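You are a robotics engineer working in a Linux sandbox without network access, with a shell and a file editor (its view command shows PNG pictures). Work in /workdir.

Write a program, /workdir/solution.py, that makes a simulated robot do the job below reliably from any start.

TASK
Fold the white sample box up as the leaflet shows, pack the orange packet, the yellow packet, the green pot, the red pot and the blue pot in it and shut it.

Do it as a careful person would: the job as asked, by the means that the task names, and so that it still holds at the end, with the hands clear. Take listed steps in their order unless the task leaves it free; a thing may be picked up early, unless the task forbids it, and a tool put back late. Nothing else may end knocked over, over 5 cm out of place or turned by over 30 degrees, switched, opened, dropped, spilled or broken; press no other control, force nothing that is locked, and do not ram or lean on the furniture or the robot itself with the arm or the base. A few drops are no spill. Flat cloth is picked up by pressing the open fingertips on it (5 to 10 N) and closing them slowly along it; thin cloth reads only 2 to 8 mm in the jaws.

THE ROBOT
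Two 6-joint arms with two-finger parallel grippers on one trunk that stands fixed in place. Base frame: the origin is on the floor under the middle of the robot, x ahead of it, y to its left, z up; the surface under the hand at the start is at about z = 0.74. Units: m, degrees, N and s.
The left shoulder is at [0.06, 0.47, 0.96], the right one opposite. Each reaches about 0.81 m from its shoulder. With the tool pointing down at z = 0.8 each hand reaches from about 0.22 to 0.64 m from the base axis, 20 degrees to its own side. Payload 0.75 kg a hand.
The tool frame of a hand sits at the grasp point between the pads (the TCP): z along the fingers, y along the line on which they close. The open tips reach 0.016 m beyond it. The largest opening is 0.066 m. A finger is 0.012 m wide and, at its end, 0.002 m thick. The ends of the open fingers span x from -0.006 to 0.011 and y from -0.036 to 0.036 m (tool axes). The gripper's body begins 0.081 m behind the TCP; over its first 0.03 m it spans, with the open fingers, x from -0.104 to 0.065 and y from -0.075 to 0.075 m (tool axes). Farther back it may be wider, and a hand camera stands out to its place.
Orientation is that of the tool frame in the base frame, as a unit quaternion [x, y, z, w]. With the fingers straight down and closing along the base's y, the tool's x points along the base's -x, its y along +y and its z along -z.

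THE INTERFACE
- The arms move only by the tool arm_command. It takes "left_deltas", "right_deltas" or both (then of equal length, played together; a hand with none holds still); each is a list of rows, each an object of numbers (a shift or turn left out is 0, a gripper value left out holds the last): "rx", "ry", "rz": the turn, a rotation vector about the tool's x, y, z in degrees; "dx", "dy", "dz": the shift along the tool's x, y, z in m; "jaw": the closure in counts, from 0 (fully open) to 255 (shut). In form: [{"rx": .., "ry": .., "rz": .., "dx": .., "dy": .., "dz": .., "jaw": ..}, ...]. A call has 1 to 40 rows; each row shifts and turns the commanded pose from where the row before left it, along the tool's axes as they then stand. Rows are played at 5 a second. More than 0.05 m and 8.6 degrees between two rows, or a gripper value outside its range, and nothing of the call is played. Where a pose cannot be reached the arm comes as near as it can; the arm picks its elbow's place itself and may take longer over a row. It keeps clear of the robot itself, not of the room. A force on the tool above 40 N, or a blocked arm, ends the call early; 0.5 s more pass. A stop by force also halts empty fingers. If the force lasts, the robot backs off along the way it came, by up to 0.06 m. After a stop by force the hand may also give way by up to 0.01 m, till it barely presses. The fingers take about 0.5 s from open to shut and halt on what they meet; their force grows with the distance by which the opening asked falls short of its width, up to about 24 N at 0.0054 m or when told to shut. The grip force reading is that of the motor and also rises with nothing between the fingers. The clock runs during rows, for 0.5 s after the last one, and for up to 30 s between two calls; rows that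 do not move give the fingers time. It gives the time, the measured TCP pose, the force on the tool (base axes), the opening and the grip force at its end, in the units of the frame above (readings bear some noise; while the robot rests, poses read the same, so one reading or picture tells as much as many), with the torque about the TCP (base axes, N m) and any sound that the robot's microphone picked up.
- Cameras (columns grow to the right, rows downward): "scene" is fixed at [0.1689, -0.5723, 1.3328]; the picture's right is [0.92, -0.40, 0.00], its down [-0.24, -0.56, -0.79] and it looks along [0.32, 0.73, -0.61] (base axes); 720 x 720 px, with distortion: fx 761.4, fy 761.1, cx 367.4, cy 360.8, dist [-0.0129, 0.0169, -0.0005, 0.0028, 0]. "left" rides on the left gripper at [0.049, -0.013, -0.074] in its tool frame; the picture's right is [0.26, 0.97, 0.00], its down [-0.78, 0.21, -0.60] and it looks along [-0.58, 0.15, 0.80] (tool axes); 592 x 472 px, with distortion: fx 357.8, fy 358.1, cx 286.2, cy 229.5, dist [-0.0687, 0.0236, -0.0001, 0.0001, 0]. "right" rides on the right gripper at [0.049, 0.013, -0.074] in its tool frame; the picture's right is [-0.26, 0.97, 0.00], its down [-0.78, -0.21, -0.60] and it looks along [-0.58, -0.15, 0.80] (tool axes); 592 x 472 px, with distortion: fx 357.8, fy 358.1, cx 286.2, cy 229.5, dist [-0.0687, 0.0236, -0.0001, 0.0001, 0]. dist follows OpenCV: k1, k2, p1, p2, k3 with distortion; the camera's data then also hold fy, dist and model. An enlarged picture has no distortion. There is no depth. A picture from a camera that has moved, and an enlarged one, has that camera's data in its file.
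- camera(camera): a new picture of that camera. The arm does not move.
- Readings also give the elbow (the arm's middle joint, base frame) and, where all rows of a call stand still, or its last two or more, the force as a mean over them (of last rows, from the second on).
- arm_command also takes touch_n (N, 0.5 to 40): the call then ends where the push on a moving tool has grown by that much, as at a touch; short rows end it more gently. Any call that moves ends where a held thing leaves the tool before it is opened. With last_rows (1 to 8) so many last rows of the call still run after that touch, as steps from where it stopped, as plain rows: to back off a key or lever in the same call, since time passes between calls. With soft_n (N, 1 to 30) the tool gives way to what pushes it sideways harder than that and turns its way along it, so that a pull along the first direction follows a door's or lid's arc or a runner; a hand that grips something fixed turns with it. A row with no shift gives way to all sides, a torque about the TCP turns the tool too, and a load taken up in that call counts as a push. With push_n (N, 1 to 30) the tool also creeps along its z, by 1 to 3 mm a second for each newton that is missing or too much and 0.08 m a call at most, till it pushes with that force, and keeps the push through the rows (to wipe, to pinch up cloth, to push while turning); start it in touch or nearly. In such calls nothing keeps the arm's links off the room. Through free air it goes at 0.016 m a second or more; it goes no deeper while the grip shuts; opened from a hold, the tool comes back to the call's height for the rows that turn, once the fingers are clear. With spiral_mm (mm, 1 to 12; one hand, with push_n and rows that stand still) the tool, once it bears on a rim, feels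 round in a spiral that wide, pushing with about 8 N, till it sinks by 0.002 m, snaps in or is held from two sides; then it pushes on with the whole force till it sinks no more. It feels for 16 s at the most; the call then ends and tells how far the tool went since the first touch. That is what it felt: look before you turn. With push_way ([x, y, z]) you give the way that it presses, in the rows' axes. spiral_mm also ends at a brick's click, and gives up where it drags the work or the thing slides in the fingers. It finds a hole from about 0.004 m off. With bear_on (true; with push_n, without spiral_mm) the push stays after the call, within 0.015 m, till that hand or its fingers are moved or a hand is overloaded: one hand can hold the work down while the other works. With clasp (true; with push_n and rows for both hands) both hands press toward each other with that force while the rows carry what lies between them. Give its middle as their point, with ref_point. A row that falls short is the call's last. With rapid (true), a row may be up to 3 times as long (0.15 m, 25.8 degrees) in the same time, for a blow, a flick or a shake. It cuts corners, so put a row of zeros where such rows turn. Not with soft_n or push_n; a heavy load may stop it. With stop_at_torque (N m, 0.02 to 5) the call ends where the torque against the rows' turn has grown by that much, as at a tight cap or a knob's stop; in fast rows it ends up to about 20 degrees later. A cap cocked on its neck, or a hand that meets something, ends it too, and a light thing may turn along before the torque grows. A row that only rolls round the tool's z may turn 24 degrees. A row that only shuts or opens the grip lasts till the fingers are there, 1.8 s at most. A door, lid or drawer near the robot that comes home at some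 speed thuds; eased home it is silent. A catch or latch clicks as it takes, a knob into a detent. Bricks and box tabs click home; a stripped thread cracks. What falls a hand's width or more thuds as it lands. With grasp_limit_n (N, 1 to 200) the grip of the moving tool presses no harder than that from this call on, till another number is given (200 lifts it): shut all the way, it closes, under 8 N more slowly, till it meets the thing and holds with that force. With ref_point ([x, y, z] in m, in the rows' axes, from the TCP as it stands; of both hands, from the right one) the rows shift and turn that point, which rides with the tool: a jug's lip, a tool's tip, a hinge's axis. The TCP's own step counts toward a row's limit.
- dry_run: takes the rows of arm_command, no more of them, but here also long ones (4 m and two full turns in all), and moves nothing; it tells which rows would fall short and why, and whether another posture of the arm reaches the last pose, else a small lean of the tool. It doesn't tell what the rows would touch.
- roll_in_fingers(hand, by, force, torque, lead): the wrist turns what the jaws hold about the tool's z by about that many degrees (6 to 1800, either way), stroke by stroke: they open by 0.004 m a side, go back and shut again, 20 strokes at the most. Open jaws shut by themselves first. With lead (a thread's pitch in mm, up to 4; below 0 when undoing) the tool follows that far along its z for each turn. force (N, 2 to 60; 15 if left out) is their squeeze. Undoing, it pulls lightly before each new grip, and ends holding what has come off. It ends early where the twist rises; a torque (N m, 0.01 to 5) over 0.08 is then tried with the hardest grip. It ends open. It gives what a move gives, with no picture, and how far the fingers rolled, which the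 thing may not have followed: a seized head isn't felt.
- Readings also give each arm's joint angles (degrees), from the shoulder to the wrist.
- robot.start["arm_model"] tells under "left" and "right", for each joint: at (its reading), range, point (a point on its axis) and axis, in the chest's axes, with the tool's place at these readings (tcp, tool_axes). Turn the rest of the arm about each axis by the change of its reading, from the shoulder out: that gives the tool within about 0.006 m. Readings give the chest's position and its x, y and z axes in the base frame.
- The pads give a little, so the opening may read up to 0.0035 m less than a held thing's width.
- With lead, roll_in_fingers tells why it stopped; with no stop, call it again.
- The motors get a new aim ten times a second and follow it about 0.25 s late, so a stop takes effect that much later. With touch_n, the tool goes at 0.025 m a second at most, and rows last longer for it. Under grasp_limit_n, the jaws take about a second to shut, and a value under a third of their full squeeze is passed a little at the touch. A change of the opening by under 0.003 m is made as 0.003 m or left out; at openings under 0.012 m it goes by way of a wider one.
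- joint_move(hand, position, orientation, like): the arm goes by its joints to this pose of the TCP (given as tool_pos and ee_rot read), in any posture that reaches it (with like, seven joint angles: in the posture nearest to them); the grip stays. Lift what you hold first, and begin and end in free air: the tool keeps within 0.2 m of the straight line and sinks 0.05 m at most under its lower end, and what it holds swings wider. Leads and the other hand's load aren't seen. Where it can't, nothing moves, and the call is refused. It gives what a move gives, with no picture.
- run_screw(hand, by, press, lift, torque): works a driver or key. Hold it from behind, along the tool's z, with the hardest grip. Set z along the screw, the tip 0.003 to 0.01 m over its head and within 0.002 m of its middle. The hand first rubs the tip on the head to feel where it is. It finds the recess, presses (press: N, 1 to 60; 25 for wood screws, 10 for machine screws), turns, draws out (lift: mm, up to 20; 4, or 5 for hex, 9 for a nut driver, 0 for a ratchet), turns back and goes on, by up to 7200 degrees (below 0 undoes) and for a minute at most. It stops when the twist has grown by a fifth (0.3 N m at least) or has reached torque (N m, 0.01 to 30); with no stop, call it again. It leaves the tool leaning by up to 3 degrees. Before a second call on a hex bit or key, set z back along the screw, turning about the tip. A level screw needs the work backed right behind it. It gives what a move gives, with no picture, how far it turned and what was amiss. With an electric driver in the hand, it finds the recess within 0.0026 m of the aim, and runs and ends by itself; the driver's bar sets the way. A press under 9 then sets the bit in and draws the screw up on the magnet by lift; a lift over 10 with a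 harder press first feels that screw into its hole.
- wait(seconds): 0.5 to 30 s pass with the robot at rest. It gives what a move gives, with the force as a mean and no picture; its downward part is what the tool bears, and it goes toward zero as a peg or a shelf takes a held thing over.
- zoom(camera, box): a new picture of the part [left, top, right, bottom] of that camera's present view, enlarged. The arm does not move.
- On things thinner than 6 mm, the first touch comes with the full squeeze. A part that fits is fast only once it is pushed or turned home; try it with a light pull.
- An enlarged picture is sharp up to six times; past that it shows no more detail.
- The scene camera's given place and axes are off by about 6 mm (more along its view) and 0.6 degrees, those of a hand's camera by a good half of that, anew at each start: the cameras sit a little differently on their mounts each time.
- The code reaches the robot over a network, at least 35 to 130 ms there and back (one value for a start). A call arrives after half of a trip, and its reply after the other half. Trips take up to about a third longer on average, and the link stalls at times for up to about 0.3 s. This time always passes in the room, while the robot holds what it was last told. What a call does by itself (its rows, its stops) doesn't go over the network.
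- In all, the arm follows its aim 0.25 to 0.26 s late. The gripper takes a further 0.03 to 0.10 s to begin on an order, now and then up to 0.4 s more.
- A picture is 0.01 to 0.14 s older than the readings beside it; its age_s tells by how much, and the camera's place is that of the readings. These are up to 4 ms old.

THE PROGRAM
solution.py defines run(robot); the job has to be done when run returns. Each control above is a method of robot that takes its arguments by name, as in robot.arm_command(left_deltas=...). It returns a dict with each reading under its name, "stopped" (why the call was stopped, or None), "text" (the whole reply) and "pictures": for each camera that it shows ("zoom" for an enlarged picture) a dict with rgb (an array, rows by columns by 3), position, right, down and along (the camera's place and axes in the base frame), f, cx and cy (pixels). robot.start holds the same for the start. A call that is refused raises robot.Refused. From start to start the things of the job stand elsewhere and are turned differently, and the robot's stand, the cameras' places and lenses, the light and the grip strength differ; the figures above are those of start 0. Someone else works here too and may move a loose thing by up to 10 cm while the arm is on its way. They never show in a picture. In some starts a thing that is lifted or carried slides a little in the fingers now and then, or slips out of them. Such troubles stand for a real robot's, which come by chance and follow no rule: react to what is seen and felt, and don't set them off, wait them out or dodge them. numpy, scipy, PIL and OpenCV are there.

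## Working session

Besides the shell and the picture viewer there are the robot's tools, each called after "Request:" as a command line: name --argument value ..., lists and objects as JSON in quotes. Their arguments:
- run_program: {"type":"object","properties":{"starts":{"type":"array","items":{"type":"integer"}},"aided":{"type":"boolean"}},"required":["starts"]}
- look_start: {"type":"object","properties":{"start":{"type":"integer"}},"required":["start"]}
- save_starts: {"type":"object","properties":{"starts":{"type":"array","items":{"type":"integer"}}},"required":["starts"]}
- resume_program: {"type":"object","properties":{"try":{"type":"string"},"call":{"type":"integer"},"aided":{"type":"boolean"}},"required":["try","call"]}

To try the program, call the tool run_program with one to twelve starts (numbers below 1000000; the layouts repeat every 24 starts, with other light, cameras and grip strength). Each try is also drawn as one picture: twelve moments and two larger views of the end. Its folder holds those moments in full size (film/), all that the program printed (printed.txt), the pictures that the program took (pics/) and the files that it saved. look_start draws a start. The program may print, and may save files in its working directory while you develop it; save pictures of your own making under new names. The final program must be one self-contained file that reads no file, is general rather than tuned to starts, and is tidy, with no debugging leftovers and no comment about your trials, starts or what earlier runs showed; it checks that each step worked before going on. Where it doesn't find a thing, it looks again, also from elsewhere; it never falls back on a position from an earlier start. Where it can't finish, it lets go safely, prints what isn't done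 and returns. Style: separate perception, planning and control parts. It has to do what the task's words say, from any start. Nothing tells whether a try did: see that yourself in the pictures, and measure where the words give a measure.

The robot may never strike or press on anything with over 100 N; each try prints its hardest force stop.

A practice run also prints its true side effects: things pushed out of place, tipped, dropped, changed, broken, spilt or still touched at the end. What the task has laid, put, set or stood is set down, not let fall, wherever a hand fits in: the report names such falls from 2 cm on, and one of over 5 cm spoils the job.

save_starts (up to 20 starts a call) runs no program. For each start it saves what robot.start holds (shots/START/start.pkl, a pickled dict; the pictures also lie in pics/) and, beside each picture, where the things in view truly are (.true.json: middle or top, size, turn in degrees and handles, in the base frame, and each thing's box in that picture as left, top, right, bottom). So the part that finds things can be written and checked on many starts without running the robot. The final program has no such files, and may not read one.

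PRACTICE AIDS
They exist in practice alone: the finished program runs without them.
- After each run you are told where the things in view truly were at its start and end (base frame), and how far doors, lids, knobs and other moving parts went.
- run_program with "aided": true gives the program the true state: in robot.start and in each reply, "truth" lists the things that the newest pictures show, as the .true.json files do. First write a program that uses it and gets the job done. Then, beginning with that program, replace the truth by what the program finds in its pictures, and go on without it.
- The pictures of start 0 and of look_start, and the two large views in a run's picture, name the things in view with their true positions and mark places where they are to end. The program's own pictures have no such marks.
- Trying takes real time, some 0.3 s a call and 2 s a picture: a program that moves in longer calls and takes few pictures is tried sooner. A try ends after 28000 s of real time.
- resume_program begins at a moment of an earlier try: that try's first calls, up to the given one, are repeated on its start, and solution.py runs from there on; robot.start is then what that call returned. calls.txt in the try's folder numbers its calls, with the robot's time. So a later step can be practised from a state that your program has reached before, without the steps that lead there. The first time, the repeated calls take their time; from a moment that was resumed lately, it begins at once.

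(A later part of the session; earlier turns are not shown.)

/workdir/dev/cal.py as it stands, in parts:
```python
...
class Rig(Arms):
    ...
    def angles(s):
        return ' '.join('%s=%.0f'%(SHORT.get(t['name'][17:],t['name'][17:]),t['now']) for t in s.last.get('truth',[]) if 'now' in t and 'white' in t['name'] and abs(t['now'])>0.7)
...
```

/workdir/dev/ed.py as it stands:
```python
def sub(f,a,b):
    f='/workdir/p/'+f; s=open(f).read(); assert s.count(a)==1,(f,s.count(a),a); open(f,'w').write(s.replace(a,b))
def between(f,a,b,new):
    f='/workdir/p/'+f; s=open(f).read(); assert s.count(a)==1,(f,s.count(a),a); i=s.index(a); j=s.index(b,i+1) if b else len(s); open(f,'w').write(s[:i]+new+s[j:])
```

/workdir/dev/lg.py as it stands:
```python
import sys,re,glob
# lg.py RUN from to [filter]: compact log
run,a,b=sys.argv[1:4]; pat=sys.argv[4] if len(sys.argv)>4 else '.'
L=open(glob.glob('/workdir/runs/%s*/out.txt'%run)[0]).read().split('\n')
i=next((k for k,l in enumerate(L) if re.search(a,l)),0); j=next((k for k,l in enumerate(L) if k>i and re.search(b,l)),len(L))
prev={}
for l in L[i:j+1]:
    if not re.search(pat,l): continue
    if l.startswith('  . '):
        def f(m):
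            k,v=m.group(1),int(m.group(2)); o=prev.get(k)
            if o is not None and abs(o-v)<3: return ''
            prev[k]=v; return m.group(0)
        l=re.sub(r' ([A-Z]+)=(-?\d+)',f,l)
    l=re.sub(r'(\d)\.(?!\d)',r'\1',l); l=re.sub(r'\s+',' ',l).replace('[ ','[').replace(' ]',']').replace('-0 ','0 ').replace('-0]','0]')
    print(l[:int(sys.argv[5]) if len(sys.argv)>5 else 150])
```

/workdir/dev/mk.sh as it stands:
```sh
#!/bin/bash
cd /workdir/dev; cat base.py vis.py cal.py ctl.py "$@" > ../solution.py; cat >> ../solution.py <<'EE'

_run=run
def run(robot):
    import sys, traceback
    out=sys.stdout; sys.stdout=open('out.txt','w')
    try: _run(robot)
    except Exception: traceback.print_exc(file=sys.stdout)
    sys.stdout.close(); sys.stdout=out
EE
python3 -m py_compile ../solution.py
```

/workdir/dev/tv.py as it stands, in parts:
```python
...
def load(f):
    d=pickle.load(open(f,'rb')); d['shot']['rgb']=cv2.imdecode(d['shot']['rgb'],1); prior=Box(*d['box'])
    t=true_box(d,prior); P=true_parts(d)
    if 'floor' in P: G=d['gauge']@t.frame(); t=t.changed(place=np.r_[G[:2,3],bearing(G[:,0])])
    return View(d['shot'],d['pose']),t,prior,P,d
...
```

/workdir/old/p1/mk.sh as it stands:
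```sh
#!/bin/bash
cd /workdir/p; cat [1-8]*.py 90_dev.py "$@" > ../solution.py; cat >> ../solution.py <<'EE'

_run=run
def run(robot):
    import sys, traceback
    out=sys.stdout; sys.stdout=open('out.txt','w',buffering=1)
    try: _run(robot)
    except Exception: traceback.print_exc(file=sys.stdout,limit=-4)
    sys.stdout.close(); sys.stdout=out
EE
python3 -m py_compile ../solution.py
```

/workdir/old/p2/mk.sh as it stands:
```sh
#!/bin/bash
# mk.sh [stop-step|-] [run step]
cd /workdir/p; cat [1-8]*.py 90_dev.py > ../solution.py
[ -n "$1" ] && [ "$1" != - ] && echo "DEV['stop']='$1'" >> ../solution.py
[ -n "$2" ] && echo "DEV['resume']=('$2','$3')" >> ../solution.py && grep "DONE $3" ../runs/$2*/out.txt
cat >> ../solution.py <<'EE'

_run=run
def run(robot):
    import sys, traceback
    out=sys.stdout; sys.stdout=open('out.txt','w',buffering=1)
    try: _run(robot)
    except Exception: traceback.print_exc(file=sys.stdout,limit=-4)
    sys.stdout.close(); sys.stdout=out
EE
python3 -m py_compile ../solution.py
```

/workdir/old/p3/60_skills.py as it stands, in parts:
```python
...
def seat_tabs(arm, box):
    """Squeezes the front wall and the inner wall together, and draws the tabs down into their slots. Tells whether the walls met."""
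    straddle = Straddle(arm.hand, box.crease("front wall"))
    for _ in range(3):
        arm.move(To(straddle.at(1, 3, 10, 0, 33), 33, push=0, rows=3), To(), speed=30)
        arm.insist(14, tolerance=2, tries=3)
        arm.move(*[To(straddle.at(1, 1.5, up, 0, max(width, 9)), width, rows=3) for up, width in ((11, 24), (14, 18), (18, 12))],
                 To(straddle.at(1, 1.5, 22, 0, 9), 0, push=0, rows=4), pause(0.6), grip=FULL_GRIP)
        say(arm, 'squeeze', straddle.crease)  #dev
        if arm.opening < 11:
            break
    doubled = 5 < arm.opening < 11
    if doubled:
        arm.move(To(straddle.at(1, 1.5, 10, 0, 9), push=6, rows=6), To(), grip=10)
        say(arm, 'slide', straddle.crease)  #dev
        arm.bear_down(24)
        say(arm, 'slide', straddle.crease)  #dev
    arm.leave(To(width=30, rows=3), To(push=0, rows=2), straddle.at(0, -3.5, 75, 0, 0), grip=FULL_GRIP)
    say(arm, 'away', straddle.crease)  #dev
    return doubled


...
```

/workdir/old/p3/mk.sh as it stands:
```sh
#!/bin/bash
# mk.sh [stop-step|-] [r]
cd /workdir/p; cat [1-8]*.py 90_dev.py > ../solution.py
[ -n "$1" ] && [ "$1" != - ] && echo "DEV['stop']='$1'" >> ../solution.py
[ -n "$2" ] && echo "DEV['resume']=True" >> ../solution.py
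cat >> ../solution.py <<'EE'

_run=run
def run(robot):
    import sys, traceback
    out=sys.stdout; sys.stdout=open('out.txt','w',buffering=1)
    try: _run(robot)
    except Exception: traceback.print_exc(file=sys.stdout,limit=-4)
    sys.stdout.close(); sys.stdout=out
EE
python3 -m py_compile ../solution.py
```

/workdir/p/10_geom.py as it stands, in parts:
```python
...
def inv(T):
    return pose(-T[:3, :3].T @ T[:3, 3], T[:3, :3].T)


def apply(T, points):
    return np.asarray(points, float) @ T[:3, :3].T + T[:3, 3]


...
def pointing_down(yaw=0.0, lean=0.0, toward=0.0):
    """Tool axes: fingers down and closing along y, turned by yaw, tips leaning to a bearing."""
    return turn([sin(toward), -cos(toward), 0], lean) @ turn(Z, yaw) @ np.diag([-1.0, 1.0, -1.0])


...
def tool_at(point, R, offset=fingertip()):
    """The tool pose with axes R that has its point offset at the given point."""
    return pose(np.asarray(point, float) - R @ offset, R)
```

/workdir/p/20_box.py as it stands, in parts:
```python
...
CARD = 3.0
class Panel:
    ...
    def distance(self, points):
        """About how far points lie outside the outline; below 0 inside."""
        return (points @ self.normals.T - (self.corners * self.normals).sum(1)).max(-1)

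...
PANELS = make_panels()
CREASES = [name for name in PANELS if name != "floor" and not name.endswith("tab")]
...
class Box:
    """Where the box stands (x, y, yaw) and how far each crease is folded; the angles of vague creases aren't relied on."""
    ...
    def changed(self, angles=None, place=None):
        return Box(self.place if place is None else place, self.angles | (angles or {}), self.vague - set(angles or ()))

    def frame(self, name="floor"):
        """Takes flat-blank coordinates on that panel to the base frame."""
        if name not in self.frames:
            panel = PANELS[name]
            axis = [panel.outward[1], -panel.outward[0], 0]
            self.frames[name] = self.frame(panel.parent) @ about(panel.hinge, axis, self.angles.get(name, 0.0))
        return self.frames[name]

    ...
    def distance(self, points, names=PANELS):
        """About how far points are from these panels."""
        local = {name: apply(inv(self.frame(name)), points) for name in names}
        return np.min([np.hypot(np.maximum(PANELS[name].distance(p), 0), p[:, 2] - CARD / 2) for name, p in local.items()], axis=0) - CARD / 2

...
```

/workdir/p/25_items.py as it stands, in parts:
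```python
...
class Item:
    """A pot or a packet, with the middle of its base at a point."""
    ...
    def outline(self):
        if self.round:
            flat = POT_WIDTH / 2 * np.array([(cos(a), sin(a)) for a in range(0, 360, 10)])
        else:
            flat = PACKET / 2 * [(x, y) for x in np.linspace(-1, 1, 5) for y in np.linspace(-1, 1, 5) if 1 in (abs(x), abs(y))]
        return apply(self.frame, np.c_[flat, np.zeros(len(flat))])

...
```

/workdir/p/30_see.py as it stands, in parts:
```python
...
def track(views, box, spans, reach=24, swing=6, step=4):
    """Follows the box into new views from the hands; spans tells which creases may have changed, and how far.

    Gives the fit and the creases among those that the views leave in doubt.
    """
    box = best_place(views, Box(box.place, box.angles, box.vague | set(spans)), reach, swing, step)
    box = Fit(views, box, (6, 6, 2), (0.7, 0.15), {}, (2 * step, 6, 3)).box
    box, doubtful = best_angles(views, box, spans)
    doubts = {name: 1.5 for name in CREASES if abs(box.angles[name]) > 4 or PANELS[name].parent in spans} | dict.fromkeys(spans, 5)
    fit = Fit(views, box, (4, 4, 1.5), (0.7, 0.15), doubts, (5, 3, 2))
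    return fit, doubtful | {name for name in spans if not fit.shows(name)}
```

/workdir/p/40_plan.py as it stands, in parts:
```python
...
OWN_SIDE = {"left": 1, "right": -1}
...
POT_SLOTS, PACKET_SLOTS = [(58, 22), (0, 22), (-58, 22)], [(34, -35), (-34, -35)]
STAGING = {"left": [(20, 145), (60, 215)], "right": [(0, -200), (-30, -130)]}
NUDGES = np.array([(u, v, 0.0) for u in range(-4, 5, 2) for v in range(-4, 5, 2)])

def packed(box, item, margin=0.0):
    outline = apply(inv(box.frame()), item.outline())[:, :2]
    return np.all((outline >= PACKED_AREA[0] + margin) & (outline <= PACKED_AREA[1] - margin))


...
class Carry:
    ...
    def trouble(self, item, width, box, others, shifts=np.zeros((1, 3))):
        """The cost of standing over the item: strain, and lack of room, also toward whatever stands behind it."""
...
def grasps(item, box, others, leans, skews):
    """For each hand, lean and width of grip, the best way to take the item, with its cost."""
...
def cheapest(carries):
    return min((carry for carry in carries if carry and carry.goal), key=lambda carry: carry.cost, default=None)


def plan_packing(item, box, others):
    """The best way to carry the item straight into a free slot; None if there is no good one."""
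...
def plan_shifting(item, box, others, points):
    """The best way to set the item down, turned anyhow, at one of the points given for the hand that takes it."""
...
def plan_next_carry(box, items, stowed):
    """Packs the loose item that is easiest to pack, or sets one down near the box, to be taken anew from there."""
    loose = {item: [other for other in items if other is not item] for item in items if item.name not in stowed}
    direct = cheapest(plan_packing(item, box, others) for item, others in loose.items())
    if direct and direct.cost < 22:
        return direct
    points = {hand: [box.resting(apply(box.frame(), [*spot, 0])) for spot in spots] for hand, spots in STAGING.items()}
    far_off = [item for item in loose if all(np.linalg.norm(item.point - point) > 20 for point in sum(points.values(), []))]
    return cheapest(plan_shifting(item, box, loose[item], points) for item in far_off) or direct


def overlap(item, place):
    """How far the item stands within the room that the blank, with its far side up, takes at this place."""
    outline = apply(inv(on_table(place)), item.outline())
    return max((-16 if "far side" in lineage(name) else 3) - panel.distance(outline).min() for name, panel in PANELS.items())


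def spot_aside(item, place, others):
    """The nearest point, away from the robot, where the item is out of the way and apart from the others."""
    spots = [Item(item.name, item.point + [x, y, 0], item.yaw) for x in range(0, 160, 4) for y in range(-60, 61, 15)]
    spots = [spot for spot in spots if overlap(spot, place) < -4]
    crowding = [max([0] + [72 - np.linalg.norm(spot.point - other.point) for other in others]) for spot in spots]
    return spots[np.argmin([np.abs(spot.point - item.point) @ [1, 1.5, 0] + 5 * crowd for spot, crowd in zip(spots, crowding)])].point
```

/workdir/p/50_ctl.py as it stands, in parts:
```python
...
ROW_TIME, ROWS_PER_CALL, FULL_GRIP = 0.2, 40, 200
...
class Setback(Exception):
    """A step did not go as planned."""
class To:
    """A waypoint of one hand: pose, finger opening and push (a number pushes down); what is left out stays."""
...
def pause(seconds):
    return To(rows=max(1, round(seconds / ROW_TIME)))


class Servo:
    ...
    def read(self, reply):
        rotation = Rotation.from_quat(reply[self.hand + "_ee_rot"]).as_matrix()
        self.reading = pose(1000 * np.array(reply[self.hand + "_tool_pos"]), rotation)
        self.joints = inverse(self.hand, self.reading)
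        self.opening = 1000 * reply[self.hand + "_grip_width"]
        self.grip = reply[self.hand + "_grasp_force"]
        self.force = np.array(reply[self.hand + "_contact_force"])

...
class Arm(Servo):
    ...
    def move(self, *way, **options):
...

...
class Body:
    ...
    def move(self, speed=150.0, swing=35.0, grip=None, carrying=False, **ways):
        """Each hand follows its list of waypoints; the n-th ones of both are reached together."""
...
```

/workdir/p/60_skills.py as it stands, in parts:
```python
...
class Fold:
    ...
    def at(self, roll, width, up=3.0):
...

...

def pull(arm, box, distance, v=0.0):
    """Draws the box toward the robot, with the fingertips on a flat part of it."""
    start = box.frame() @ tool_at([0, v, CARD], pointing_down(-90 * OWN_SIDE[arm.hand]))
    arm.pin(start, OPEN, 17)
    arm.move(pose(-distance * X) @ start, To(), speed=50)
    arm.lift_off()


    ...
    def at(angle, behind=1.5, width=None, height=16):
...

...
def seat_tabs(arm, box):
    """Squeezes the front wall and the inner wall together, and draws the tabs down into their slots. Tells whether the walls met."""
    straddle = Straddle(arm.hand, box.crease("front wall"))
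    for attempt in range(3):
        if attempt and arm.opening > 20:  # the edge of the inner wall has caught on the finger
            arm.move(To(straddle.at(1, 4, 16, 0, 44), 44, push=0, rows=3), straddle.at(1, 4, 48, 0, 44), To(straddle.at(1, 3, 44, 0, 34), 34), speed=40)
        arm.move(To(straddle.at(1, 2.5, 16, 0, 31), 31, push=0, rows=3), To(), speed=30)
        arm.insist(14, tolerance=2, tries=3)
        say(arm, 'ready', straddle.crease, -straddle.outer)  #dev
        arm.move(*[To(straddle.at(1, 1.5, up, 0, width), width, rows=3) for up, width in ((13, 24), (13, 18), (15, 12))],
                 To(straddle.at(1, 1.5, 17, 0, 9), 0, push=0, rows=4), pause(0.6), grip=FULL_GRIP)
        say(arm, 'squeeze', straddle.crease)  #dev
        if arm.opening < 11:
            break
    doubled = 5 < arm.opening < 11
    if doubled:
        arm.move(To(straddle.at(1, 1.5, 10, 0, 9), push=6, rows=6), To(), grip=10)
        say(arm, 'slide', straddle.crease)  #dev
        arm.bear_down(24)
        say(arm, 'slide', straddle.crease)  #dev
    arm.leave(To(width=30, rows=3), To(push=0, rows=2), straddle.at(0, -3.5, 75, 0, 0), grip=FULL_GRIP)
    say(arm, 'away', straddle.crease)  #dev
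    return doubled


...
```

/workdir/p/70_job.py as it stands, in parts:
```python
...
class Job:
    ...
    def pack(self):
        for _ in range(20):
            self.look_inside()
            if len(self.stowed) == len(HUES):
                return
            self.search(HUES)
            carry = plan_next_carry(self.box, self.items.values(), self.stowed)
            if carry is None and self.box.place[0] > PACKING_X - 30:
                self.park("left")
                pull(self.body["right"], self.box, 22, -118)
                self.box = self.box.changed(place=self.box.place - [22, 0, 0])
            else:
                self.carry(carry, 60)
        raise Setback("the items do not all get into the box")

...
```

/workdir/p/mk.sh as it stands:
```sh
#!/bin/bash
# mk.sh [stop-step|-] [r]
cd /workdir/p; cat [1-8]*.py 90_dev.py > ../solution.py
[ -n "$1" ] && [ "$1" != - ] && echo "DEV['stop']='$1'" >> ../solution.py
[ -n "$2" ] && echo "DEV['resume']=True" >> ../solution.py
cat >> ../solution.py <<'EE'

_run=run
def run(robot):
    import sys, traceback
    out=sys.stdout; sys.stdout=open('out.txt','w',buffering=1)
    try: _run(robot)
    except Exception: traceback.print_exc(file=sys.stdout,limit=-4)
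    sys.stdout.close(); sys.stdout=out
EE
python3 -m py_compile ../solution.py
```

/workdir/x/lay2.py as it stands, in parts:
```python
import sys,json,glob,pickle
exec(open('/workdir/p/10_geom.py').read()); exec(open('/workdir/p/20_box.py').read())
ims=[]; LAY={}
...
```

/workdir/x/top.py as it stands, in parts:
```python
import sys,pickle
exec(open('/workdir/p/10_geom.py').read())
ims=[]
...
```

View /workdir/a.jpg

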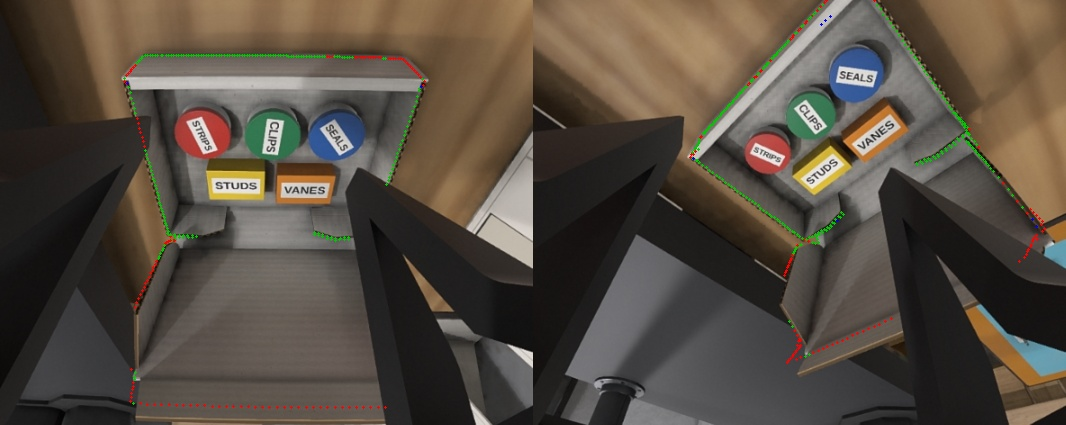

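```bash
cd /workdir; python3 - <<'E'
exec(open('/workdir/dev/ed.py').read())
sub('30_see.py','''    doubts = {name: 1.5 for name in CREASES if abs(box.angles[name]) > 4 or PANELS[name].parent in spans} | dict.fromkeys(spans, 5)
''','''    folded = [name for name in CREASES if abs(box.angles[name]) > 4 or PANELS[name].parent in spans]
    doubts = {name: 1.5 for name in folded if name not in box.vague} | dict.fromkeys(spans, 5)
''')
E
python3 dev/lg.py 082_start12 'DONE draw_near' 'zzz' 'carry|SETB|LOOK|set ' 170 | sed 's/tab\[[^]]*\]//' | cut -c1-150| head -36; grep "items" runs/082_start12/out.txt | tail -2
```

```text
LOOK 087 l m1066 228 0.96 [352 88 0] err [0.1 0.3 0.1] WT=90(82) IW=90(97)
carry green pot left offset 330 lean 0 cost 1 [558.16 192.43 740] -> [-58 22 3] 0
 . set l tip [-1.2 0.4 5.2] miss [0 0 -2] F [0 0 4] w46.2 g6 SN=89 ENF=90 IW=97 FW=89 WT=82 EFF=90 SF=89 EFB=86 @345,88,1,0
LOOK 095 l m1094 222 0.93 [352 88 0] err [0.1 0.3 0.1] WT=90(82) IW=90(97)
carry yellow packet right offset 180 lean 6 cost 5 [516.89 -235.22 740] -> [-34 -33 3] 90
 . set r tip [-0.2 1.4 8.4] miss [1 -1 -6] F [2 -1 7] w35.4 g6 ENB=88 SN=89 @345,89,1,0
LOOK 099 l m1114 224 0.94 [352 89 0] err [0.4 0.3 0.1] WT=90(82) IW=90(97)
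carry red pot left offset 330 lean 12 cost 6 [558.14 107.28 740] -> [0 22 3] 15
 . set l tip [1.5 0 5] miss [-1 0 -2] F [0 3 7] w46.8 g6 IW=97 @345,89,1,0
LOOK 103 l m1130 224 0.94 [352 89 0] err [0.3 0.3 0.1] WT=90(82) IW=90(97)
carry orange packet right offset 0 lean 24 cost 7 [570.26 -119.1 740] -> [34 -33 3] 90
 . set r tip [4.1 -1.3 3.8] miss [-2 1 -2] F [-7 5 4] w35.4 g6 EFB=86 ENB=88 @345,89,1,0
LOOK 107 l m1150 225 0.94 [352 89 0] err [0.3 0.2 0.1] WT=90(82) IW=90(97)
carry blue pot left offset 315 lean 30 cost 9 [558.91 17.39 740] -> [20 145 0] -49
 . set l tip [1.7 -2.5 3] miss [1 0 -2] F [-6 4 14] w46.2 g7 FW=89 @345,89,1,0
LOOK 111 l m1170 223 0.96 [352 88 0] err [0.1 0 0.1] WT=90(82) IW=90(97)
LOOK 113 l m1185 232 0.91 [346 85 0] err [-0.7 0.3 0.1] WT=90(82) IW=90(97)
LOOK 115 l m1197 225 0.91 [341 81 -1] err [-0.2 -0.3 0.2] WT=89(82) IW=90(97)
LOOK 117 l m1213 237 0.93 [336 77 -2] err [-0.3 -0.1 0.2] WT=90(82) IW=90(97)
LOOK 119 l m1226 216 0.94 [332 74 -2] err [-0.3 -0.3 0.1] WT=90(82) IW=90(97)
carry blue pot left offset 330 lean 0 cost 0 [371.29 233.73 740] -> [20 145 0] -34
 . set l tip [0.3 0.5 7.8] miss [-1 0 -3] F [0 0 7] w47.1 g7 FW=89 @325,75,1,-2
LOOK 123 l m1243 225 0.95 [332 74 -2] err [0 -0.4 0.1] WT=90(82) IW=90(97)
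LOOK 125 l m1258 234 0.91 [326 70 -3] err [-0.2 0.2 0.2] WT=89(82) IW=90(97)
LOOK 127 l m1273 203 0.92 [321 67 -4] err [-0.3 -0.1 0.2] WT=90(82) IW=90(97)
LOOK 129 l m1285 179 0.88 [317 65 -4] err [0 -0.1 0.1] WT=90(82) IW=90(97)
SETBACK 1287 an item is out of reach
LOOK 131 l m1291 192 0.94 [317 64 -4] err [-0.1 -0.3 0.1] WT=90(82) IW=90(97)
SETBACK 1293 an item is out of reach
LOOK 133 l m1297 189 0.95 [317 64 -4] err [-0.2 -0.3 0.1] WT=90(82) IW=90(97)
SETBACK 1299 an item is out of reach
LOOK 135 l m1303 188 0.93 [317 65 -4] err [-0.3 -0.2 0.1] WT=90(82) IW=90(97)
SETBACK 1305 an item is out of reach
 self.carry(carry, 60)
 File "solution.py", line 1817, in carry
  items 134 o [353.  38.] err [ 1.4 -1.1] -1 | y [283.  35.] err [ 0.1 -1.2] 1 | g [264.  91.] err [-0.4 -1.1] | r [324.  89.] err [0.1 0. ]
  items 136 o [353.  37.] err [ 1.4 -1.2] -1 | y [283.  36.] err [-0.  -1.1] 1 | g [264.  90.] err [-0.6 -1.2] | r [324.  89.] err [-0.   0.1]
```

```bash
cd /workdir; for x in 1:429 3:460 9:569 12:555; do s=${x%:*}; c=${x#*:}; echo "--- $x"; grep -B5 "^SETBACK $c" runs/082_start$s/out.txt | grep -v TEXT | sed -E 's/ +/ /g; s/ (EFF|ENF|SN|SF|ENB|EFB)=[0-9]+//g' | cut -c1-170; done
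```

```text
--- 1:429
 . squeeze l tip [-5.9 2.6 16.6] miss [ 3. -3. 0.] F [ -5. -4. -10.] w8.0 g30 tab[-6.3 1.7]IW=108 FW=90 WT=72 @382,14,2,2 tilt1
 . slide l tip [-5.6 2.4 14.7] miss [ 3. -2. -5.] F [0. 2. 9.] w8.8 g12 tab[-6.4 1.5]IW=106 FW=90 WT=74 @382,14,1,2
 . slide l tip [-5.2 3.4 9.5] miss [ 2. -3. 0.] F [-4. -2. 11.] w9.1 g9 tab[-6.3 0.8]FW=90 IW=100 WT=81 @382,14,1,2
SETBACK 429 stopped in row 3 (left hand): the force on the tool passed its limit at 40 N (the readings are from after the stop); the commanded pose is now the measured on
--- 3:460
 . -31,32 l tip [-35.5 -4.6 37.9] miss [ 4. 4. -5.] F [8. 5. 5.] w36.4 g4 WT=96 IW=19 FW=91 @377,81,1,0
 . -31,21 l tip [-36.7 -7.8 30.5] miss [ 5. 7. -9.] F [10. 7. 9.] w36.0 g5 WT=98 IW=27 FW=90 @377,81,1,0
 . ready l tip [-29.4 2.7 14.8] miss [ 1. -3. 1.] F [-2. -1. 4.] w31.7 g1 IW=54 FW=90 WT=98 @379,81,1,0
 . squeeze l tip [-12.2 3.8 18. ] miss [ 9. -4. -1.] F [-8. -3. -9.] w22.0 g17 IW=66 FW=89 WT=94 BW=2 @378,81,4,0 tilt2
SETBACK 460 stopped in row 6 (left hand): the force on the tool passed its limit at 54 N (the readings are from after the stop); the commanded pose is now the measured on
--- 9:569
 . -31,32 l tip [-33.2 2.9 30.8] miss [ 2. -3. 1.] F [-0. 1. 2.] w35.9 g1 WT=97 IW=33 FW=88 @382,81,1,0
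 . -31,21 l tip [-34.1 1.1 26.1] miss [ 3. -1. -5.] F [6. 6. 5.] w35.1 g3 IW=36 WT=97 FW=88 @382,81,1,0
 . ready l tip [-29.4 -1. 15.5] miss [1. 1. 1.] F [-1. -0. 5.] w30.4 g1 IW=52 FW=89 WT=97 @382,81,1,0
 . squeeze l tip [-9.4 2.4 18.2] miss [ 6. -3. -1.] F [-7. -3. -8.] w22.1 g19 IW=65 FW=89 WT=95 BW=2 @380,82,4,1 tilt2
SETBACK 569 stopped in row 6 (left hand): the force on the tool passed its limit at 45 N (the readings are from after the stop); the commanded pose is now the measured on
--- 12:555
 . -31,32 l tip [-34.7 3.8 35.2] miss [ 4. -4. -3.] F [2. 1. 4.] w35.7 g2 WT=97 IW=25 FW=89 @373,82,1,-1
 . -31,21 l tip [-35.5 2.6 27.2] miss [ 4. -3. -6.] F [4. 1. 8.] w34.8 g3 IW=35 WT=98 FW=89 @373,82,1,-1
 . ready l tip [-28.5 -1.3 14.2] miss [1. 1. 2.] F [-4. -3. 3.] w29.7 g2 IW=56 FW=89 WT=98 @373,82,1,-1
 . squeeze l tip [-10.1 4.2 17.3] miss [ 7. -4. -0.] F [-6. -2. -8.] w21.6 g20 IW=68 FW=89 WT=93 BW=2 @370,85,4,0 tilt2
SETBACK 555 stopped in row 6 (left hand): the force on the tool passed its limit at 44 N (the readings are from after the stop); the commanded pose is now the measured on
```

```bash
cd /workdir; for d in runs/082_start*; do echo "${d##*/}"; grep -E "\. (-31,21|ready|squeeze|slide|down) " $d/out.txt | sed -E 's/ +/ /g; s/ (EFF|ENF|SN|SF|ENB|EFB)=[0-9]+//g; s/\. / /g; s/\.\]/]/g; s/\[ /[/g; s/ l tip//; s/tab\[[^]]*\]//; s/@[0-9]*,[0-9]*,/z/' | cut -c1-125 | head -8; done
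```

```text
082_start1
  -31,21 [-34.7 0.2 29.6] miss [4 -0 -9] F [6 3 10] w33.9 g3 WT=98 IW=31 FW=90 z1,2
  ready [-30.6 -0.7 15.8] miss [1 0 0] F [-4 -2 5] w32.5 g1 IW=53 FW=90 WT=98 z1,2
  squeeze [-5.9 2.6 16.6] miss [3 -3 0] F [-5 -4 -10] w8.0 g30 IW=108 FW=90 WT=72 z2,2 tilt1
  slide [-5.6 2.4 14.7] miss [3 -2 -5] F [0 2 9] w8.8 g12 IW=106 FW=90 WT=74 z1,2
  slide [-5.2 3.4 9.5] miss [2 -3 0] F [-4 -2 11] w9.1 g9 FW=90 IW=100 WT=81 z1,2
082_start10
  -31,21 [-37.2 -10.4 33.1] miss [6 10 -12] F [10 8 10] w35.1 g6 WT=99 IW=23 FW=90 z1,-1
  ready [-27.4 3.5 13.3] miss [-0 -4 3] F [-5 -3 4] w29.9 g2 IW=58 FW=90 WT=98 z1,-1
  squeeze [-6.5 4.5 15 ] miss [4 -4 2] F [-5 -2 -10] w8.1 g30 IW=110 FW=90 WT=71 z2,-1
  slide [-6.7 4.2 13.5] miss [4 -4 -4] F [0 2 10] w8.7 g12 IW=103 FW=90 WT=77 z1,-1
  slide [-6.6 4.1 10.9] miss [4 -4 -1] F [-3 -1 10] w9.0 g10 IW=100 FW=90 WT=80 z1,-1
082_start12
  -31,21 [-35.5 2.6 27.2] miss [4 -3 -6] F [4 1 8] w34.8 g3 IW=35 WT=98 FW=89 z1,-1
  ready [-28.5 -1.3 14.2] miss [1 1 2] F [-4 -3 3] w29.7 g2 IW=56 FW=89 WT=98 z1,-1
  squeeze [-10.1 4.2 17.3] miss [7 -4 -0] F [-6 -2 -8] w21.6 g20 IW=68 FW=89 WT=93 BW=2 z4,0 tilt2
  -31,21 [-34.5 4.5 22.6] miss [3 -4 -2] F [6 3 5] w35.1 g4 IW=56 FW=87 WT=84 z1,-1
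  ready [-27.3 1.1 13.1] miss [-1 -1 3] F [-2 -2 2] w30.3 g1 IW=64 FW=88 WT=91 z1,-1
  squeeze [-5.3 3.8 15.1] miss [2 -4 2] F [-5 -2 -10] w8.4 g22 FW=90 IW=108 WT=72 z3,-1 tilt1
  slide [-5.6 3.6 11.3] miss [3 -4 -1] F [-0 2 4] w8.7 g10 IW=106 FW=90 WT=74 z1,-1
  slide [-5.2 3.7 9.9] miss [2 -4 0] F [-4 -3 12] w9.0 g10 FW=90 IW=100 WT=81 z1,-1
082_start2
  -31,21 [-34.9 2.2 30 ] miss [4 -2 -9] F [4 2 8] w33.7 g2 WT=98 IW=32 FW=90 z1,0
  ready [-26.9 -1.9 14.3] miss [-2 2 2] F [-1 -0 3] w31.4 g2 FW=90 IW=59 WT=98 z1,0
  squeeze [-5.8 0.6 17.3] miss [3 -1 -0] F [-8 -5 -10] w8.3 g30 IW=108 FW=90 WT=73 z3,0 tilt1
  slide [-5.4 1.5 14.8] miss [2 -2 -5] F [-1 0 5] w8.6 g12 IW=107 FW=90 WT=74 z1,0
  slide [-5.3 1.5 12.9] miss [2 -2 -3] F [-3 0 15] w8.9 g12 IW=100 FW=90 WT=81 z1,0
082_start3
  -31,21 [-36.7 -7.8 30.5] miss [5 7 -9] F [10 7 9] w36.0 g5 WT=98 IW=27 FW=90 z1,0
  ready [-29.4 2.7 14.8] miss [1 -3 1] F [-2 -1 4] w31.7 g1 IW=54 FW=90 WT=98 z1,0
  squeeze [-12.2 3.8 18 ] miss [9 -4 -1] F [-8 -3 -9] w22.0 g17 IW=66 FW=89 WT=94 BW=2 z4,0 tilt2
  -31,21 [-36 -0.2 27.4] miss [5 -0 -6] F [3 1 3] w35.3 g2 IW=50 WT=85 FW=87 z1,0
  ready [-27.8 0 15.4] miss [-1 -0 1] F [-1 -1 3] w31.0 g2 IW=62 FW=88 WT=93 z1,0
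  squeeze [-10.5 2.6 17.1] miss [7 -3 -0] F [-8 -3 -9] w17.6 g15 IW=86 FW=89 WT=81 z3,0 tilt1
  ready [-26.6 2.2 12.5] miss [-2 -2 4] F [-2 -0 2] w31.3 g1 IW=72 FW=88 WT=87 z1,0
  squeeze [-6.5 2.5 16 ] miss [4 -3 1] F [-6 -3 -10] w8.6 g16 FW=90 IW=109 WT=71 BW=2 z4,0 tilt2
082_start5
  -31,21 [-35.2 0.6 28.7] miss [4 -1 -8] F [12 7 11] w35.1 g5 WT=98 IW=30 FW=90 z1,1
  ready [-27.5 -1 13.8] miss [-1 1 2] F [-4 -2 2] w31.4 g2 IW=55 FW=90 WT=98 z1,1
  squeeze [-3.6 0.2 14.9] miss [1 -0 2] F [-10 -6 -9] w8.4 g18 IW=110 FW=90 WT=70 z2,1 tilt1
  slide [-3.4 0.7 13.2] miss [0 -1 -3] F [-2 -0 6] w8.4 g19 IW=109 FW=90 WT=71 z1,1
  slide [-3.4 0.7 12.9] miss [0 -1 -3] F [-3 -2 16] w8.5 g19 IW=108 FW=90 WT=72 z1,1
082_start7
  -31,21 [-36.3 0 29.8] miss [6 -0 -9] F [7 5 9] w33.5 g4 WT=98 IW=33 FW=90 z1,-1
  ready [-29.1 -1.3 15.3] miss [-0 1 1] F [-4 -2 4] w32.7 g2 FW=90 IW=57 WT=98 z1,-1
  squeeze [-5.5 2.1 18.8] miss [2 -2 -2] F [-5 -3 -8] w8.1 g30 IW=109 FW=90 WT=71 z3,-1 tilt1
  slide [-5.3 2.3 15.3] miss [2 -2 -5] F [-1 -0 5] w8.6 g11 IW=107 FW=90 WT=73 z1,-1
  slide [-5.5 3.2 10.6] miss [2 -3 -1] F [-5 -2 11] w8.9 g10 FW=90 IW=100 WT=81 z1,-1
082_start9
  -31,21 [-34.1 1.1 26.1] miss [3 -1 -5] F [6 6 5] w35.1 g3 IW=36 WT=97 FW=88 z1,0
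  ready [-29.4 -1 15.5] miss [1 1 1] F [-1 -0 5] w30.4 g1 IW=52 FW=89 WT=97 z1,0
  squeeze [-9.4 2.4 18.2] miss [6 -3 -1] F [-7 -3 -8] w22.1 g19 IW=65 FW=89 WT=95 BW=2 z4,1 tilt2
  -31,21 [-34 -4.1 29 ] miss [3 4 -8] F [2 1 3] w34.0 g2 IW=52 WT=82 FW=87 z1,0
  ready [-29.3 1.5 15.1] miss [1 -2 1] F [-3 -2 3] w31.3 g1 IW=59 FW=88 WT=93 z1,0
  squeeze [-8.3 5.2 17.4] miss [5 -5 -0] F [-6 -2 -8] w14.7 g17 IW=96 FW=89 WT=74 BW=2 z4,1 tilt2
  ready [-28.1 2.3 14.1] miss [-1 -2 2] F [1 1 1] w31.5 g1 IW=84 FW=88 WT=72 z1,1
  squeeze [-5.8 3.4 15.2] miss [3 -3 2] F [-6 -3 -9] w8.6 g14 IW=109 FW=90 WT=71 z3,1 tilt1
```

```bash
cd /workdir; grep -A4 "TEXT 460" runs/082_start3/out.txt | cut -c1-420; sed -n '455,463p' runs/082_start3/calls.txt | cut -c1-200; ls runs/082_start3 | grep -v -E '^(s|v)[0-9]|^m[0-9]'; grep -B1 -A3 "TEXT 429" runs/082_start1/out.txt | cut -c1-300;  grep -B4 -A1 "^SETBACK 103" runs/082_start1/out.txt | cut -c1-200
```

```text
   TEXT 460 ['stopped in row 6 (left hand): the force on the tool passed its limit at 54 N (the readings are from after the stop); the commanded pose is now the measured one']
SETBACK 460 stopped in row 6 (left hand): the force on the tool passed its limit at 54 N (the readings are from after the stop); the commanded pose is now the measured one
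LOOK 037 l m465 57 0.17 LOST [373. 103.   1.] err [-4.8 22.1  1.5] FW=89(51) WT=74(59) IW=105(35) SF=89(80) EFF=90(80) SN=88(82) ENF=90(81)
LOOK 038 l m465 132 0.47 LOST [380. 102.   0.] err [ 1.8 21.7  0.1] FW=90(51) WT=74(59) IW=105(35) SF=89(80) EFF=90(80) SN=90(82) ENF=90(81)
LOOK 039 l m465 138 0.44 LOST [387. 104.   0.] err [ 8.7 23.8  0.2] FW=89(51) WT=74(59) IW=105(35) SF=89(80) EFF=90(80) SN=90(82) ENF=90(81)
455 932.6 s arm_command
456 933.8 s arm_command
457 935.0 s arm_command
458 939.0 s arm_command
459 942.0 s arm_command
460 943.6 s arm_command
461 946.1 s arm_command
462 946.9 s joint_move
463 950.5 s arm_command
calls.txt
draw_near.pkl
film
film.png
fold_back_ears.pkl
fold_far_side.pkl
fold_front_ears.pkl
fold_lid_edges.pkl
fold_near_side.pkl
lock_front.pkl
make_room.pkl
out.txt
pack.pkl
pics
printed.txt
solution.py
survey.pkl
  . slide    l tip [-5.2  3.4  9.5] miss [ 2. -3.  0.] F [-4. -2. 11.] w9.1 g9  tab[-6.3  0.8]FW=90 IW=100 WT=81 ENF=90 EFF=90 EFB=90 ENB=89 SF=89 @382,14,1,2
   TEXT 429 ['stopped in row 3 (left hand): the force on the tool passed its limit at 40 N (the readings are from after the stop); the commanded pose is now the measured one']
SETBACK 429 stopped in row 3 (left hand): the force on the tool passed its limit at 40 N (the readings are from after the stop); the commanded pose is now the measured one
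== DONE lock_front call 434 t 914 real 1134
LOOK 037 r m435 333 0.92  [381.   9.   2.] err [-0.2  0.7  0.1] 
LOOK 009 l m83 390 0.98  [350.   2.  10.] err [-0.3  0.7  0. ] *SF=40(40)
far side left along 57 lean -4
  . way o22.2 l tip [-24.   58.    4.3] miss [ 1. -1. -0.] F [-1.  1. 28.] w25.2 g0 SF=122 @351,4,1,10
   TEXT 103 ['stopped in row 2 (left hand): the force on the tool passed its limit at 40 N (the readings are from after the stop); the commanded pose is now the measured one']
SETBACK 103 stopped in row 2 (left hand): the force on the tool passed its limit at 40 N (the readings are from after the stop); the commanded pose is now the measured one
LOOK 010 l m108 198 1.00  [340.  -2.  11.] err [-0.4  0.8  0. ] *SF=75(76) EFF=-0(-7) EFB=-0(-7)
```

```bash
cd /workdir; python3 - <<'E'
exec(open('/workdir/dev/ed.py').read())
between('60_skills.py','    for attempt in range(3):\n        if attempt and arm.opening > 20','        arm.move(To(straddle.at(1, 2.5, 16','    for _ in range(3):\n')
sub('60_skills.py','To(straddle.at(1, 1.5, 17, 0, 9), 0, push=0, rows=4), pause(0.6), grip=FULL_GRIP)','To(straddle.at(1, 1.5, 17, 0, 9), 0, push=0, rows=4), pause(1.2), grip=FULL_GRIP)')
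E
cat > /tmp/t.py <<'E'
exec(''.join(open('/workdir/p/'+f).read() for f in ('10_geom.py','20_box.py','25_items.py','40_plan.py')))
import pickle,glob
np.set_printoptions(suppress=True,precision=1,linewidth=200)
st=pickle.load(open(glob.glob('/workdir/runs/082_start12/m1185*')[0],'rb'))
box=Box(*st['box']); box=box.changed(place=box.place+[22,0,0]); print(box.place,{k:round(v) for k,v in box.angles.items()})
items={n:Item(n,*k) for n,k in st['items'].items()}
for n,i in items.items(): print(n,apply(inv(box.frame()),i.point),i.yaw)
item=items['blue pot']; others=[i for i in items.values() if i is not item]
shifts=NUDGES@box.frame()[:3,:3].T
for cost,carry in grasps(item,box,others,range(0,25,6),[0]):
    print(carry.hand,carry.lean,carry.offset,'%.1f'%cost)
    goal=Item(item.name,apply(box.frame(),[58,22,CARD]),0)
    out=[]
    for yaw in range(0,360,15):
        goal=Item(item.name,goal.point,yaw-carry.offset); c=carry.trouble(goal,carry.width+5,box,others,shifts)
        if np.isfinite(c.min()): out.append('%d:%.0f'%(yaw,c.min()))
    print('   ',out)
print([(tuple(NUDGES[k][:2]),packed(box,Item(item.name,goal.point+shifts[k]),2),'%.1f'%min(o.distance(Item(item.name,goal.point+shifts[k]).outline()).min() for o in others)) for k in (12,13,14,17,18,19,22,23,24)])
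E
python3 /tmp/t.py
```

```text
[352.2  88.4   0.4] {'front wall': 90, 'wall top': 90, 'inner wall': 90, 'back wall': 0, 'lid': 0, 'flap': 66, 'far side': 90, 'far front ear': 90, 'far back ear': 87, 'far wing': 91, 'near side': 90, 'near front ear': 90, 'near back ear': 90, 'near wing': 91}
green pot [-55.9  22.1   3. ] 5.88691068070591
yellow packet [-33.8 -32.    3. ] 91.63989049244303
red pot [ 2.5 23.6  3. ] -3.5886959319657845
orange packet [ 35.6 -26.5   3. ] 89.8051048341198
blue pot [ 20.1 145.2   0. ] -3.882210190492018
left 0 330 0.1
    ['15:3', '30:2', '45:11', '195:7', '210:2', '225:12']
left 6 330 1.3
    ['15:6', '30:2', '45:8', '195:6', '210:3', '225:16']
left 12 330 2.5
    ['15:9', '30:2', '45:9', '195:12', '210:15']
left 18 330 3.8
    ['15:13', '30:2', '45:11', '195:15']
left 24 330 5.4
    ['30:7', '45:14']
[((np.float64(0.0), np.float64(0.0)), np.True_, '-1.4'), ((np.float64(0.0), np.float64(2.0)), np.True_, '-0.2'), ((np.float64(0.0), np.float64(4.0)), np.True_, '1.6'), ((np.float64(2.0), np.float64(0.0)), np.True_, '-1.3'), ((np.float64(2.0), np.float64(2.0)), np.True_, '0.7'), ((np.float64(2.0), np.float64(4.0)), np.True_, '1.7'), ((np.float64(4.0), np.float64(0.0)), np.True_, '-0.3'), ((np.float64(4.0), np.float64(2.0)), np.True_, '0.7'), ((np.float64(4.0), np.float64(4.0)), np.True_, '2.7')]
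```

```bash
cd /workdir; python3 - <<'E'
exec(open('/workdir/dev/ed.py').read())
sub('40_plan.py','NUDGES = np.array([(u, v, 0.0) for u in range(-4, 5, 2) for v in range(-4, 5, 2)])','NUDGES = np.array([(u, v, 0.0) for u in (-6, -4, -2, 0, 2, 4, 6) for v in (-6, -4, -2, 0, 2, 5, 8, 11)])')
sub('40_plan.py','''    return cheapest(plan_shifting(item, box, loose[item], points) for item in far_off) or direct

''','''    return cheapest(plan_shifting(item, box, loose[item], points) for item in far_off) or direct


def plan_tidying(box, items, stowed):
    """Makes room in the box by setting an item that lies well off its slot down anew."""

    def astray(item):
        slots = POT_SLOTS if item.round else PACKET_SLOTS
        return np.linalg.norm(slots - apply(inv(box.frame()), item.point)[:2], axis=1).min()

    carries = [plan_packing(item, box, [other for other in items if other is not item]) for item in items if item.name in stowed]
    carries = [carry for carry in carries if carry and astray(carry.goal) < astray(carry.item) - 2]
    return max(carries, key=lambda carry: astray(carry.item) - astray(carry.goal), default=None)

''')
between('70_job.py','            carry = plan_next_carry(self.box','        raise Setback("the items do not all get','''            state = self.box, self.items.values(), self.stowed
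            self.carry(plan_next_carry(*state) or plan_tidying(*state), 60)
''')
sub('60_skills.py','''def pull(arm, box, distance, v=0.0):
    """Draws the box toward the robot, with the fingertips on a flat part of it."""
    start = box.frame() @ tool_at([0, v, CARD], pointing_down(-90 * OWN_SIDE[arm.hand]))''','''def pull(arm, box, distance):
    """Draws the flat blank toward the robot, with the fingertips on its floor."""
    start = box.frame() @ tool_at([0, 0, CARD], pointing_down(-90 * OWN_SIDE[arm.hand]))''')
E
cat >> /tmp/t.py <<'E'
import time; t=time.time()
c=plan_next_carry(box,items.values(),set(items)-{'blue pot'}); print(c.hand,c.cost,apply(inv(box.frame()),c.goal.point),time.time()-t)
c=plan_tidying(box,items.values(),set(items)-{'blue pot'}); print(c and (c.item.name,c.hand,c.cost,apply(inv(box.frame()),c.goal.point)),time.time()-t)
E
python3 /tmp/t.py | tail -2; cat p/35_see2.py | sed -n '/finding the goods/,$p'; grep -n "def " p/35_see2.py
```

```text
left 10.364382849383485 [62. 27.  3.] 1.0824670791625977
('orange packet', 'right', np.float64(7.503579014101783), array([ 34., -33.,   3.])) 5.257333278656006
# ---------------------------------------------------------------------- finding the goods

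FAN = np.array([(cos(a), sin(a)) for a in range(0, 360, 15)])


def coloured(view, name, least):
    """The mask of all that has the item's colour and is at least so vivid."""
    hue, vividness, light = cv2.split(cv2.cvtColor(view.rgb, cv2.COLOR_RGB2HSV))
    low, high = HUES[name]
    return (((hue - low) % 360 < high - low) & (vividness > least) & (light > 0.2)).astype(np.uint8)


def coloured_patches(view, name):
    """The outline of each patch in the item's colour, taken at several degrees of vividness."""
    for least in (0.3, 0.42, 0.53, 0.6):
        mask = cv2.morphologyEx(coloured(view, name, least), cv2.MORPH_CLOSE, disc(1))
        for contour in cv2.findContours(mask, cv2.RETR_EXTERNAL, cv2.CHAIN_APPROX_NONE)[0]:
            if len(contour) > 50:
                yield contour[:, 0].astype(float)


def still_there(view, item):
    """Whether the rim of the item's top shows where it should, as far as the fingers leave it in sight."""
    pixels = view.project(item.point + 0.9 * (item.outline() - item.point) + ITEM_HEIGHT * Z)
    slack = 3.5 * view.lens[0, 0] / np.linalg.norm(view.pose[:3, 3] - item.point)
    in_sight = sample(view.clear, pixels) > 0.99
    shown = sample(cv2.dilate(coloured(view, item.name, VIVID[item.name]), disc(slack)).astype(np.float32), pixels) > 0.5
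    print('   still', in_sight.mean().round(2), shown[in_sight].mean().round(2))  #dev
    return in_sight.mean() > 0.2 and shown[in_sight].mean() > 0.8


def fit_item(view, name, patch, box):
    """The item whose coloured part covers this patch best, and the mismatch in mm."""
    middle = view.ground([patch.mean(0)], TABLE + ITEM_HEIGHT - 5)[0]
    base = box.resting(middle)[2]
    scale = np.linalg.norm(middle - view.pose[:3, 3]) / view.lens[0, 0]
    extents = (patch @ FAN.T).max(0) + 0.5
    if not 35 < (extents + np.roll(extents, len(FAN) // 2)).max() * scale < 100:
        return None, np.inf

    def misses(x):
        return ((view.project(Item(name, [x[0], x[1], base], x[2]).coloured_corners()) @ FAN.T).max(0) - extents) * scale

    yaws = [0] if name.endswith("pot") else range(0, 180, 15)
    x = min(([*middle[:2], yaw] for yaw in yaws), key=lambda x: misses(x).std())
    best = least_squares(misses, x, max_nfev=12)
    return Item(name, [*best.x[:2], base], best.x[2]), np.sqrt(np.mean(best.fun**2))


def find_item(view, name, box):
    """The item, if the view shows it whole within the arms' reach."""
    fits = [fit_item(view, name, patch, box) for patch in coloured_patches(view, name)]
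    fits = [(item, miss) for item, miss in fits if miss < 1.8 and min(np.linalg.norm(item.point - s) for s in SHOULDER.values()) < 820]
    return min(fits, key=lambda fit: fit[1])[0] if fits else None


def well_seen(view, item):
    """Whether the item is seen from near and steeply enough for its place to be trusted."""
    sight = view.pose[:3, 3] - item.point
    return np.linalg.norm(sight) < 450 and unit(sight)[2] > 0.5


# ------------------------------------------------------------------- calibrating the arms

ERROR_DOUBTS = np.r_[0.5, 0.5, 0.5, 2, 2, 2, [3] * 3, [0.35] * 3, [3] * 3]


def true_pose(hand, joints, errors):
    """Where the tool truly is. The errors are joint offsets, a twist of the camera's mount and a shift of the shoulder."""
    return pose(errors[12:]) @ forward(hand, joints + errors[:6])


def true_camera(hand, joints, mount, errors):
    return true_pose(hand, joints, errors) @ mount @ twist(errors[6:12])


class Sighting:
    """The pose of a hand's camera relative to the box, beside what the robot read at that moment."""

    def __init__(self, hand, joints, mount, view, box):
        self.hand, self.joints, self.mount = hand, joints, mount
        self.fit = Fit([view], box, [0.01] * 3, (50, 10), {}, (24, 16, 10, 6, 3, 2))
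        self.relative = inv(self.fit.box.frame()) @ self.fit.poses[0]
        self.weights = np.linalg.inv(np.linalg.cholesky(self.fit.covariance[:6, :6] / 10 + np.diag([0.3] * 3 + [0.06] * 3)**2))

    def misses(self, place, errors):
        return self.weights @ twist_of(inv(on_table(place) @ self.relative) @ true_camera(self.hand, self.joints, self.mount, errors))


def calibrate(sightings, place):
    """The errors of both arms and the box's place that explain the sightings, and how badly they still fit."""

    def state(x):
        return dict(zip(HANDS, x[3:].reshape(2, -1) * ERROR_DOUBTS)), place + x[:3] * [100, 100, 20]

    def misses(x):
        errors, moved = state(x)
        return np.concatenate([x] + [s.misses(moved, errors[s.hand]) for s in sightings])

    best = least_squares(misses, np.zeros(3 + 2 * len(ERROR_DOUBTS)))
    return *state(best.x), np.sqrt(np.mean(best.fun**2))


6:def coloured(view, name, least):
13:def coloured_patches(view, name):
22:def still_there(view, item):
32:def fit_item(view, name, patch, box):
41:    def misses(x):
50:def find_item(view, name, box):
57:def well_seen(view, item):
68:def true_pose(hand, joints, errors):
73:def true_camera(hand, joints, mount, errors):
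80:    def __init__(self, hand, joints, mount, view, box):
86:    def misses(self, place, errors):
90:def calibrate(sightings, place):
93:    def state(x):
96:    def misses(x):
```

```bash
cd /workdir/p; ./mk.sh
```

```text
(no output)
```

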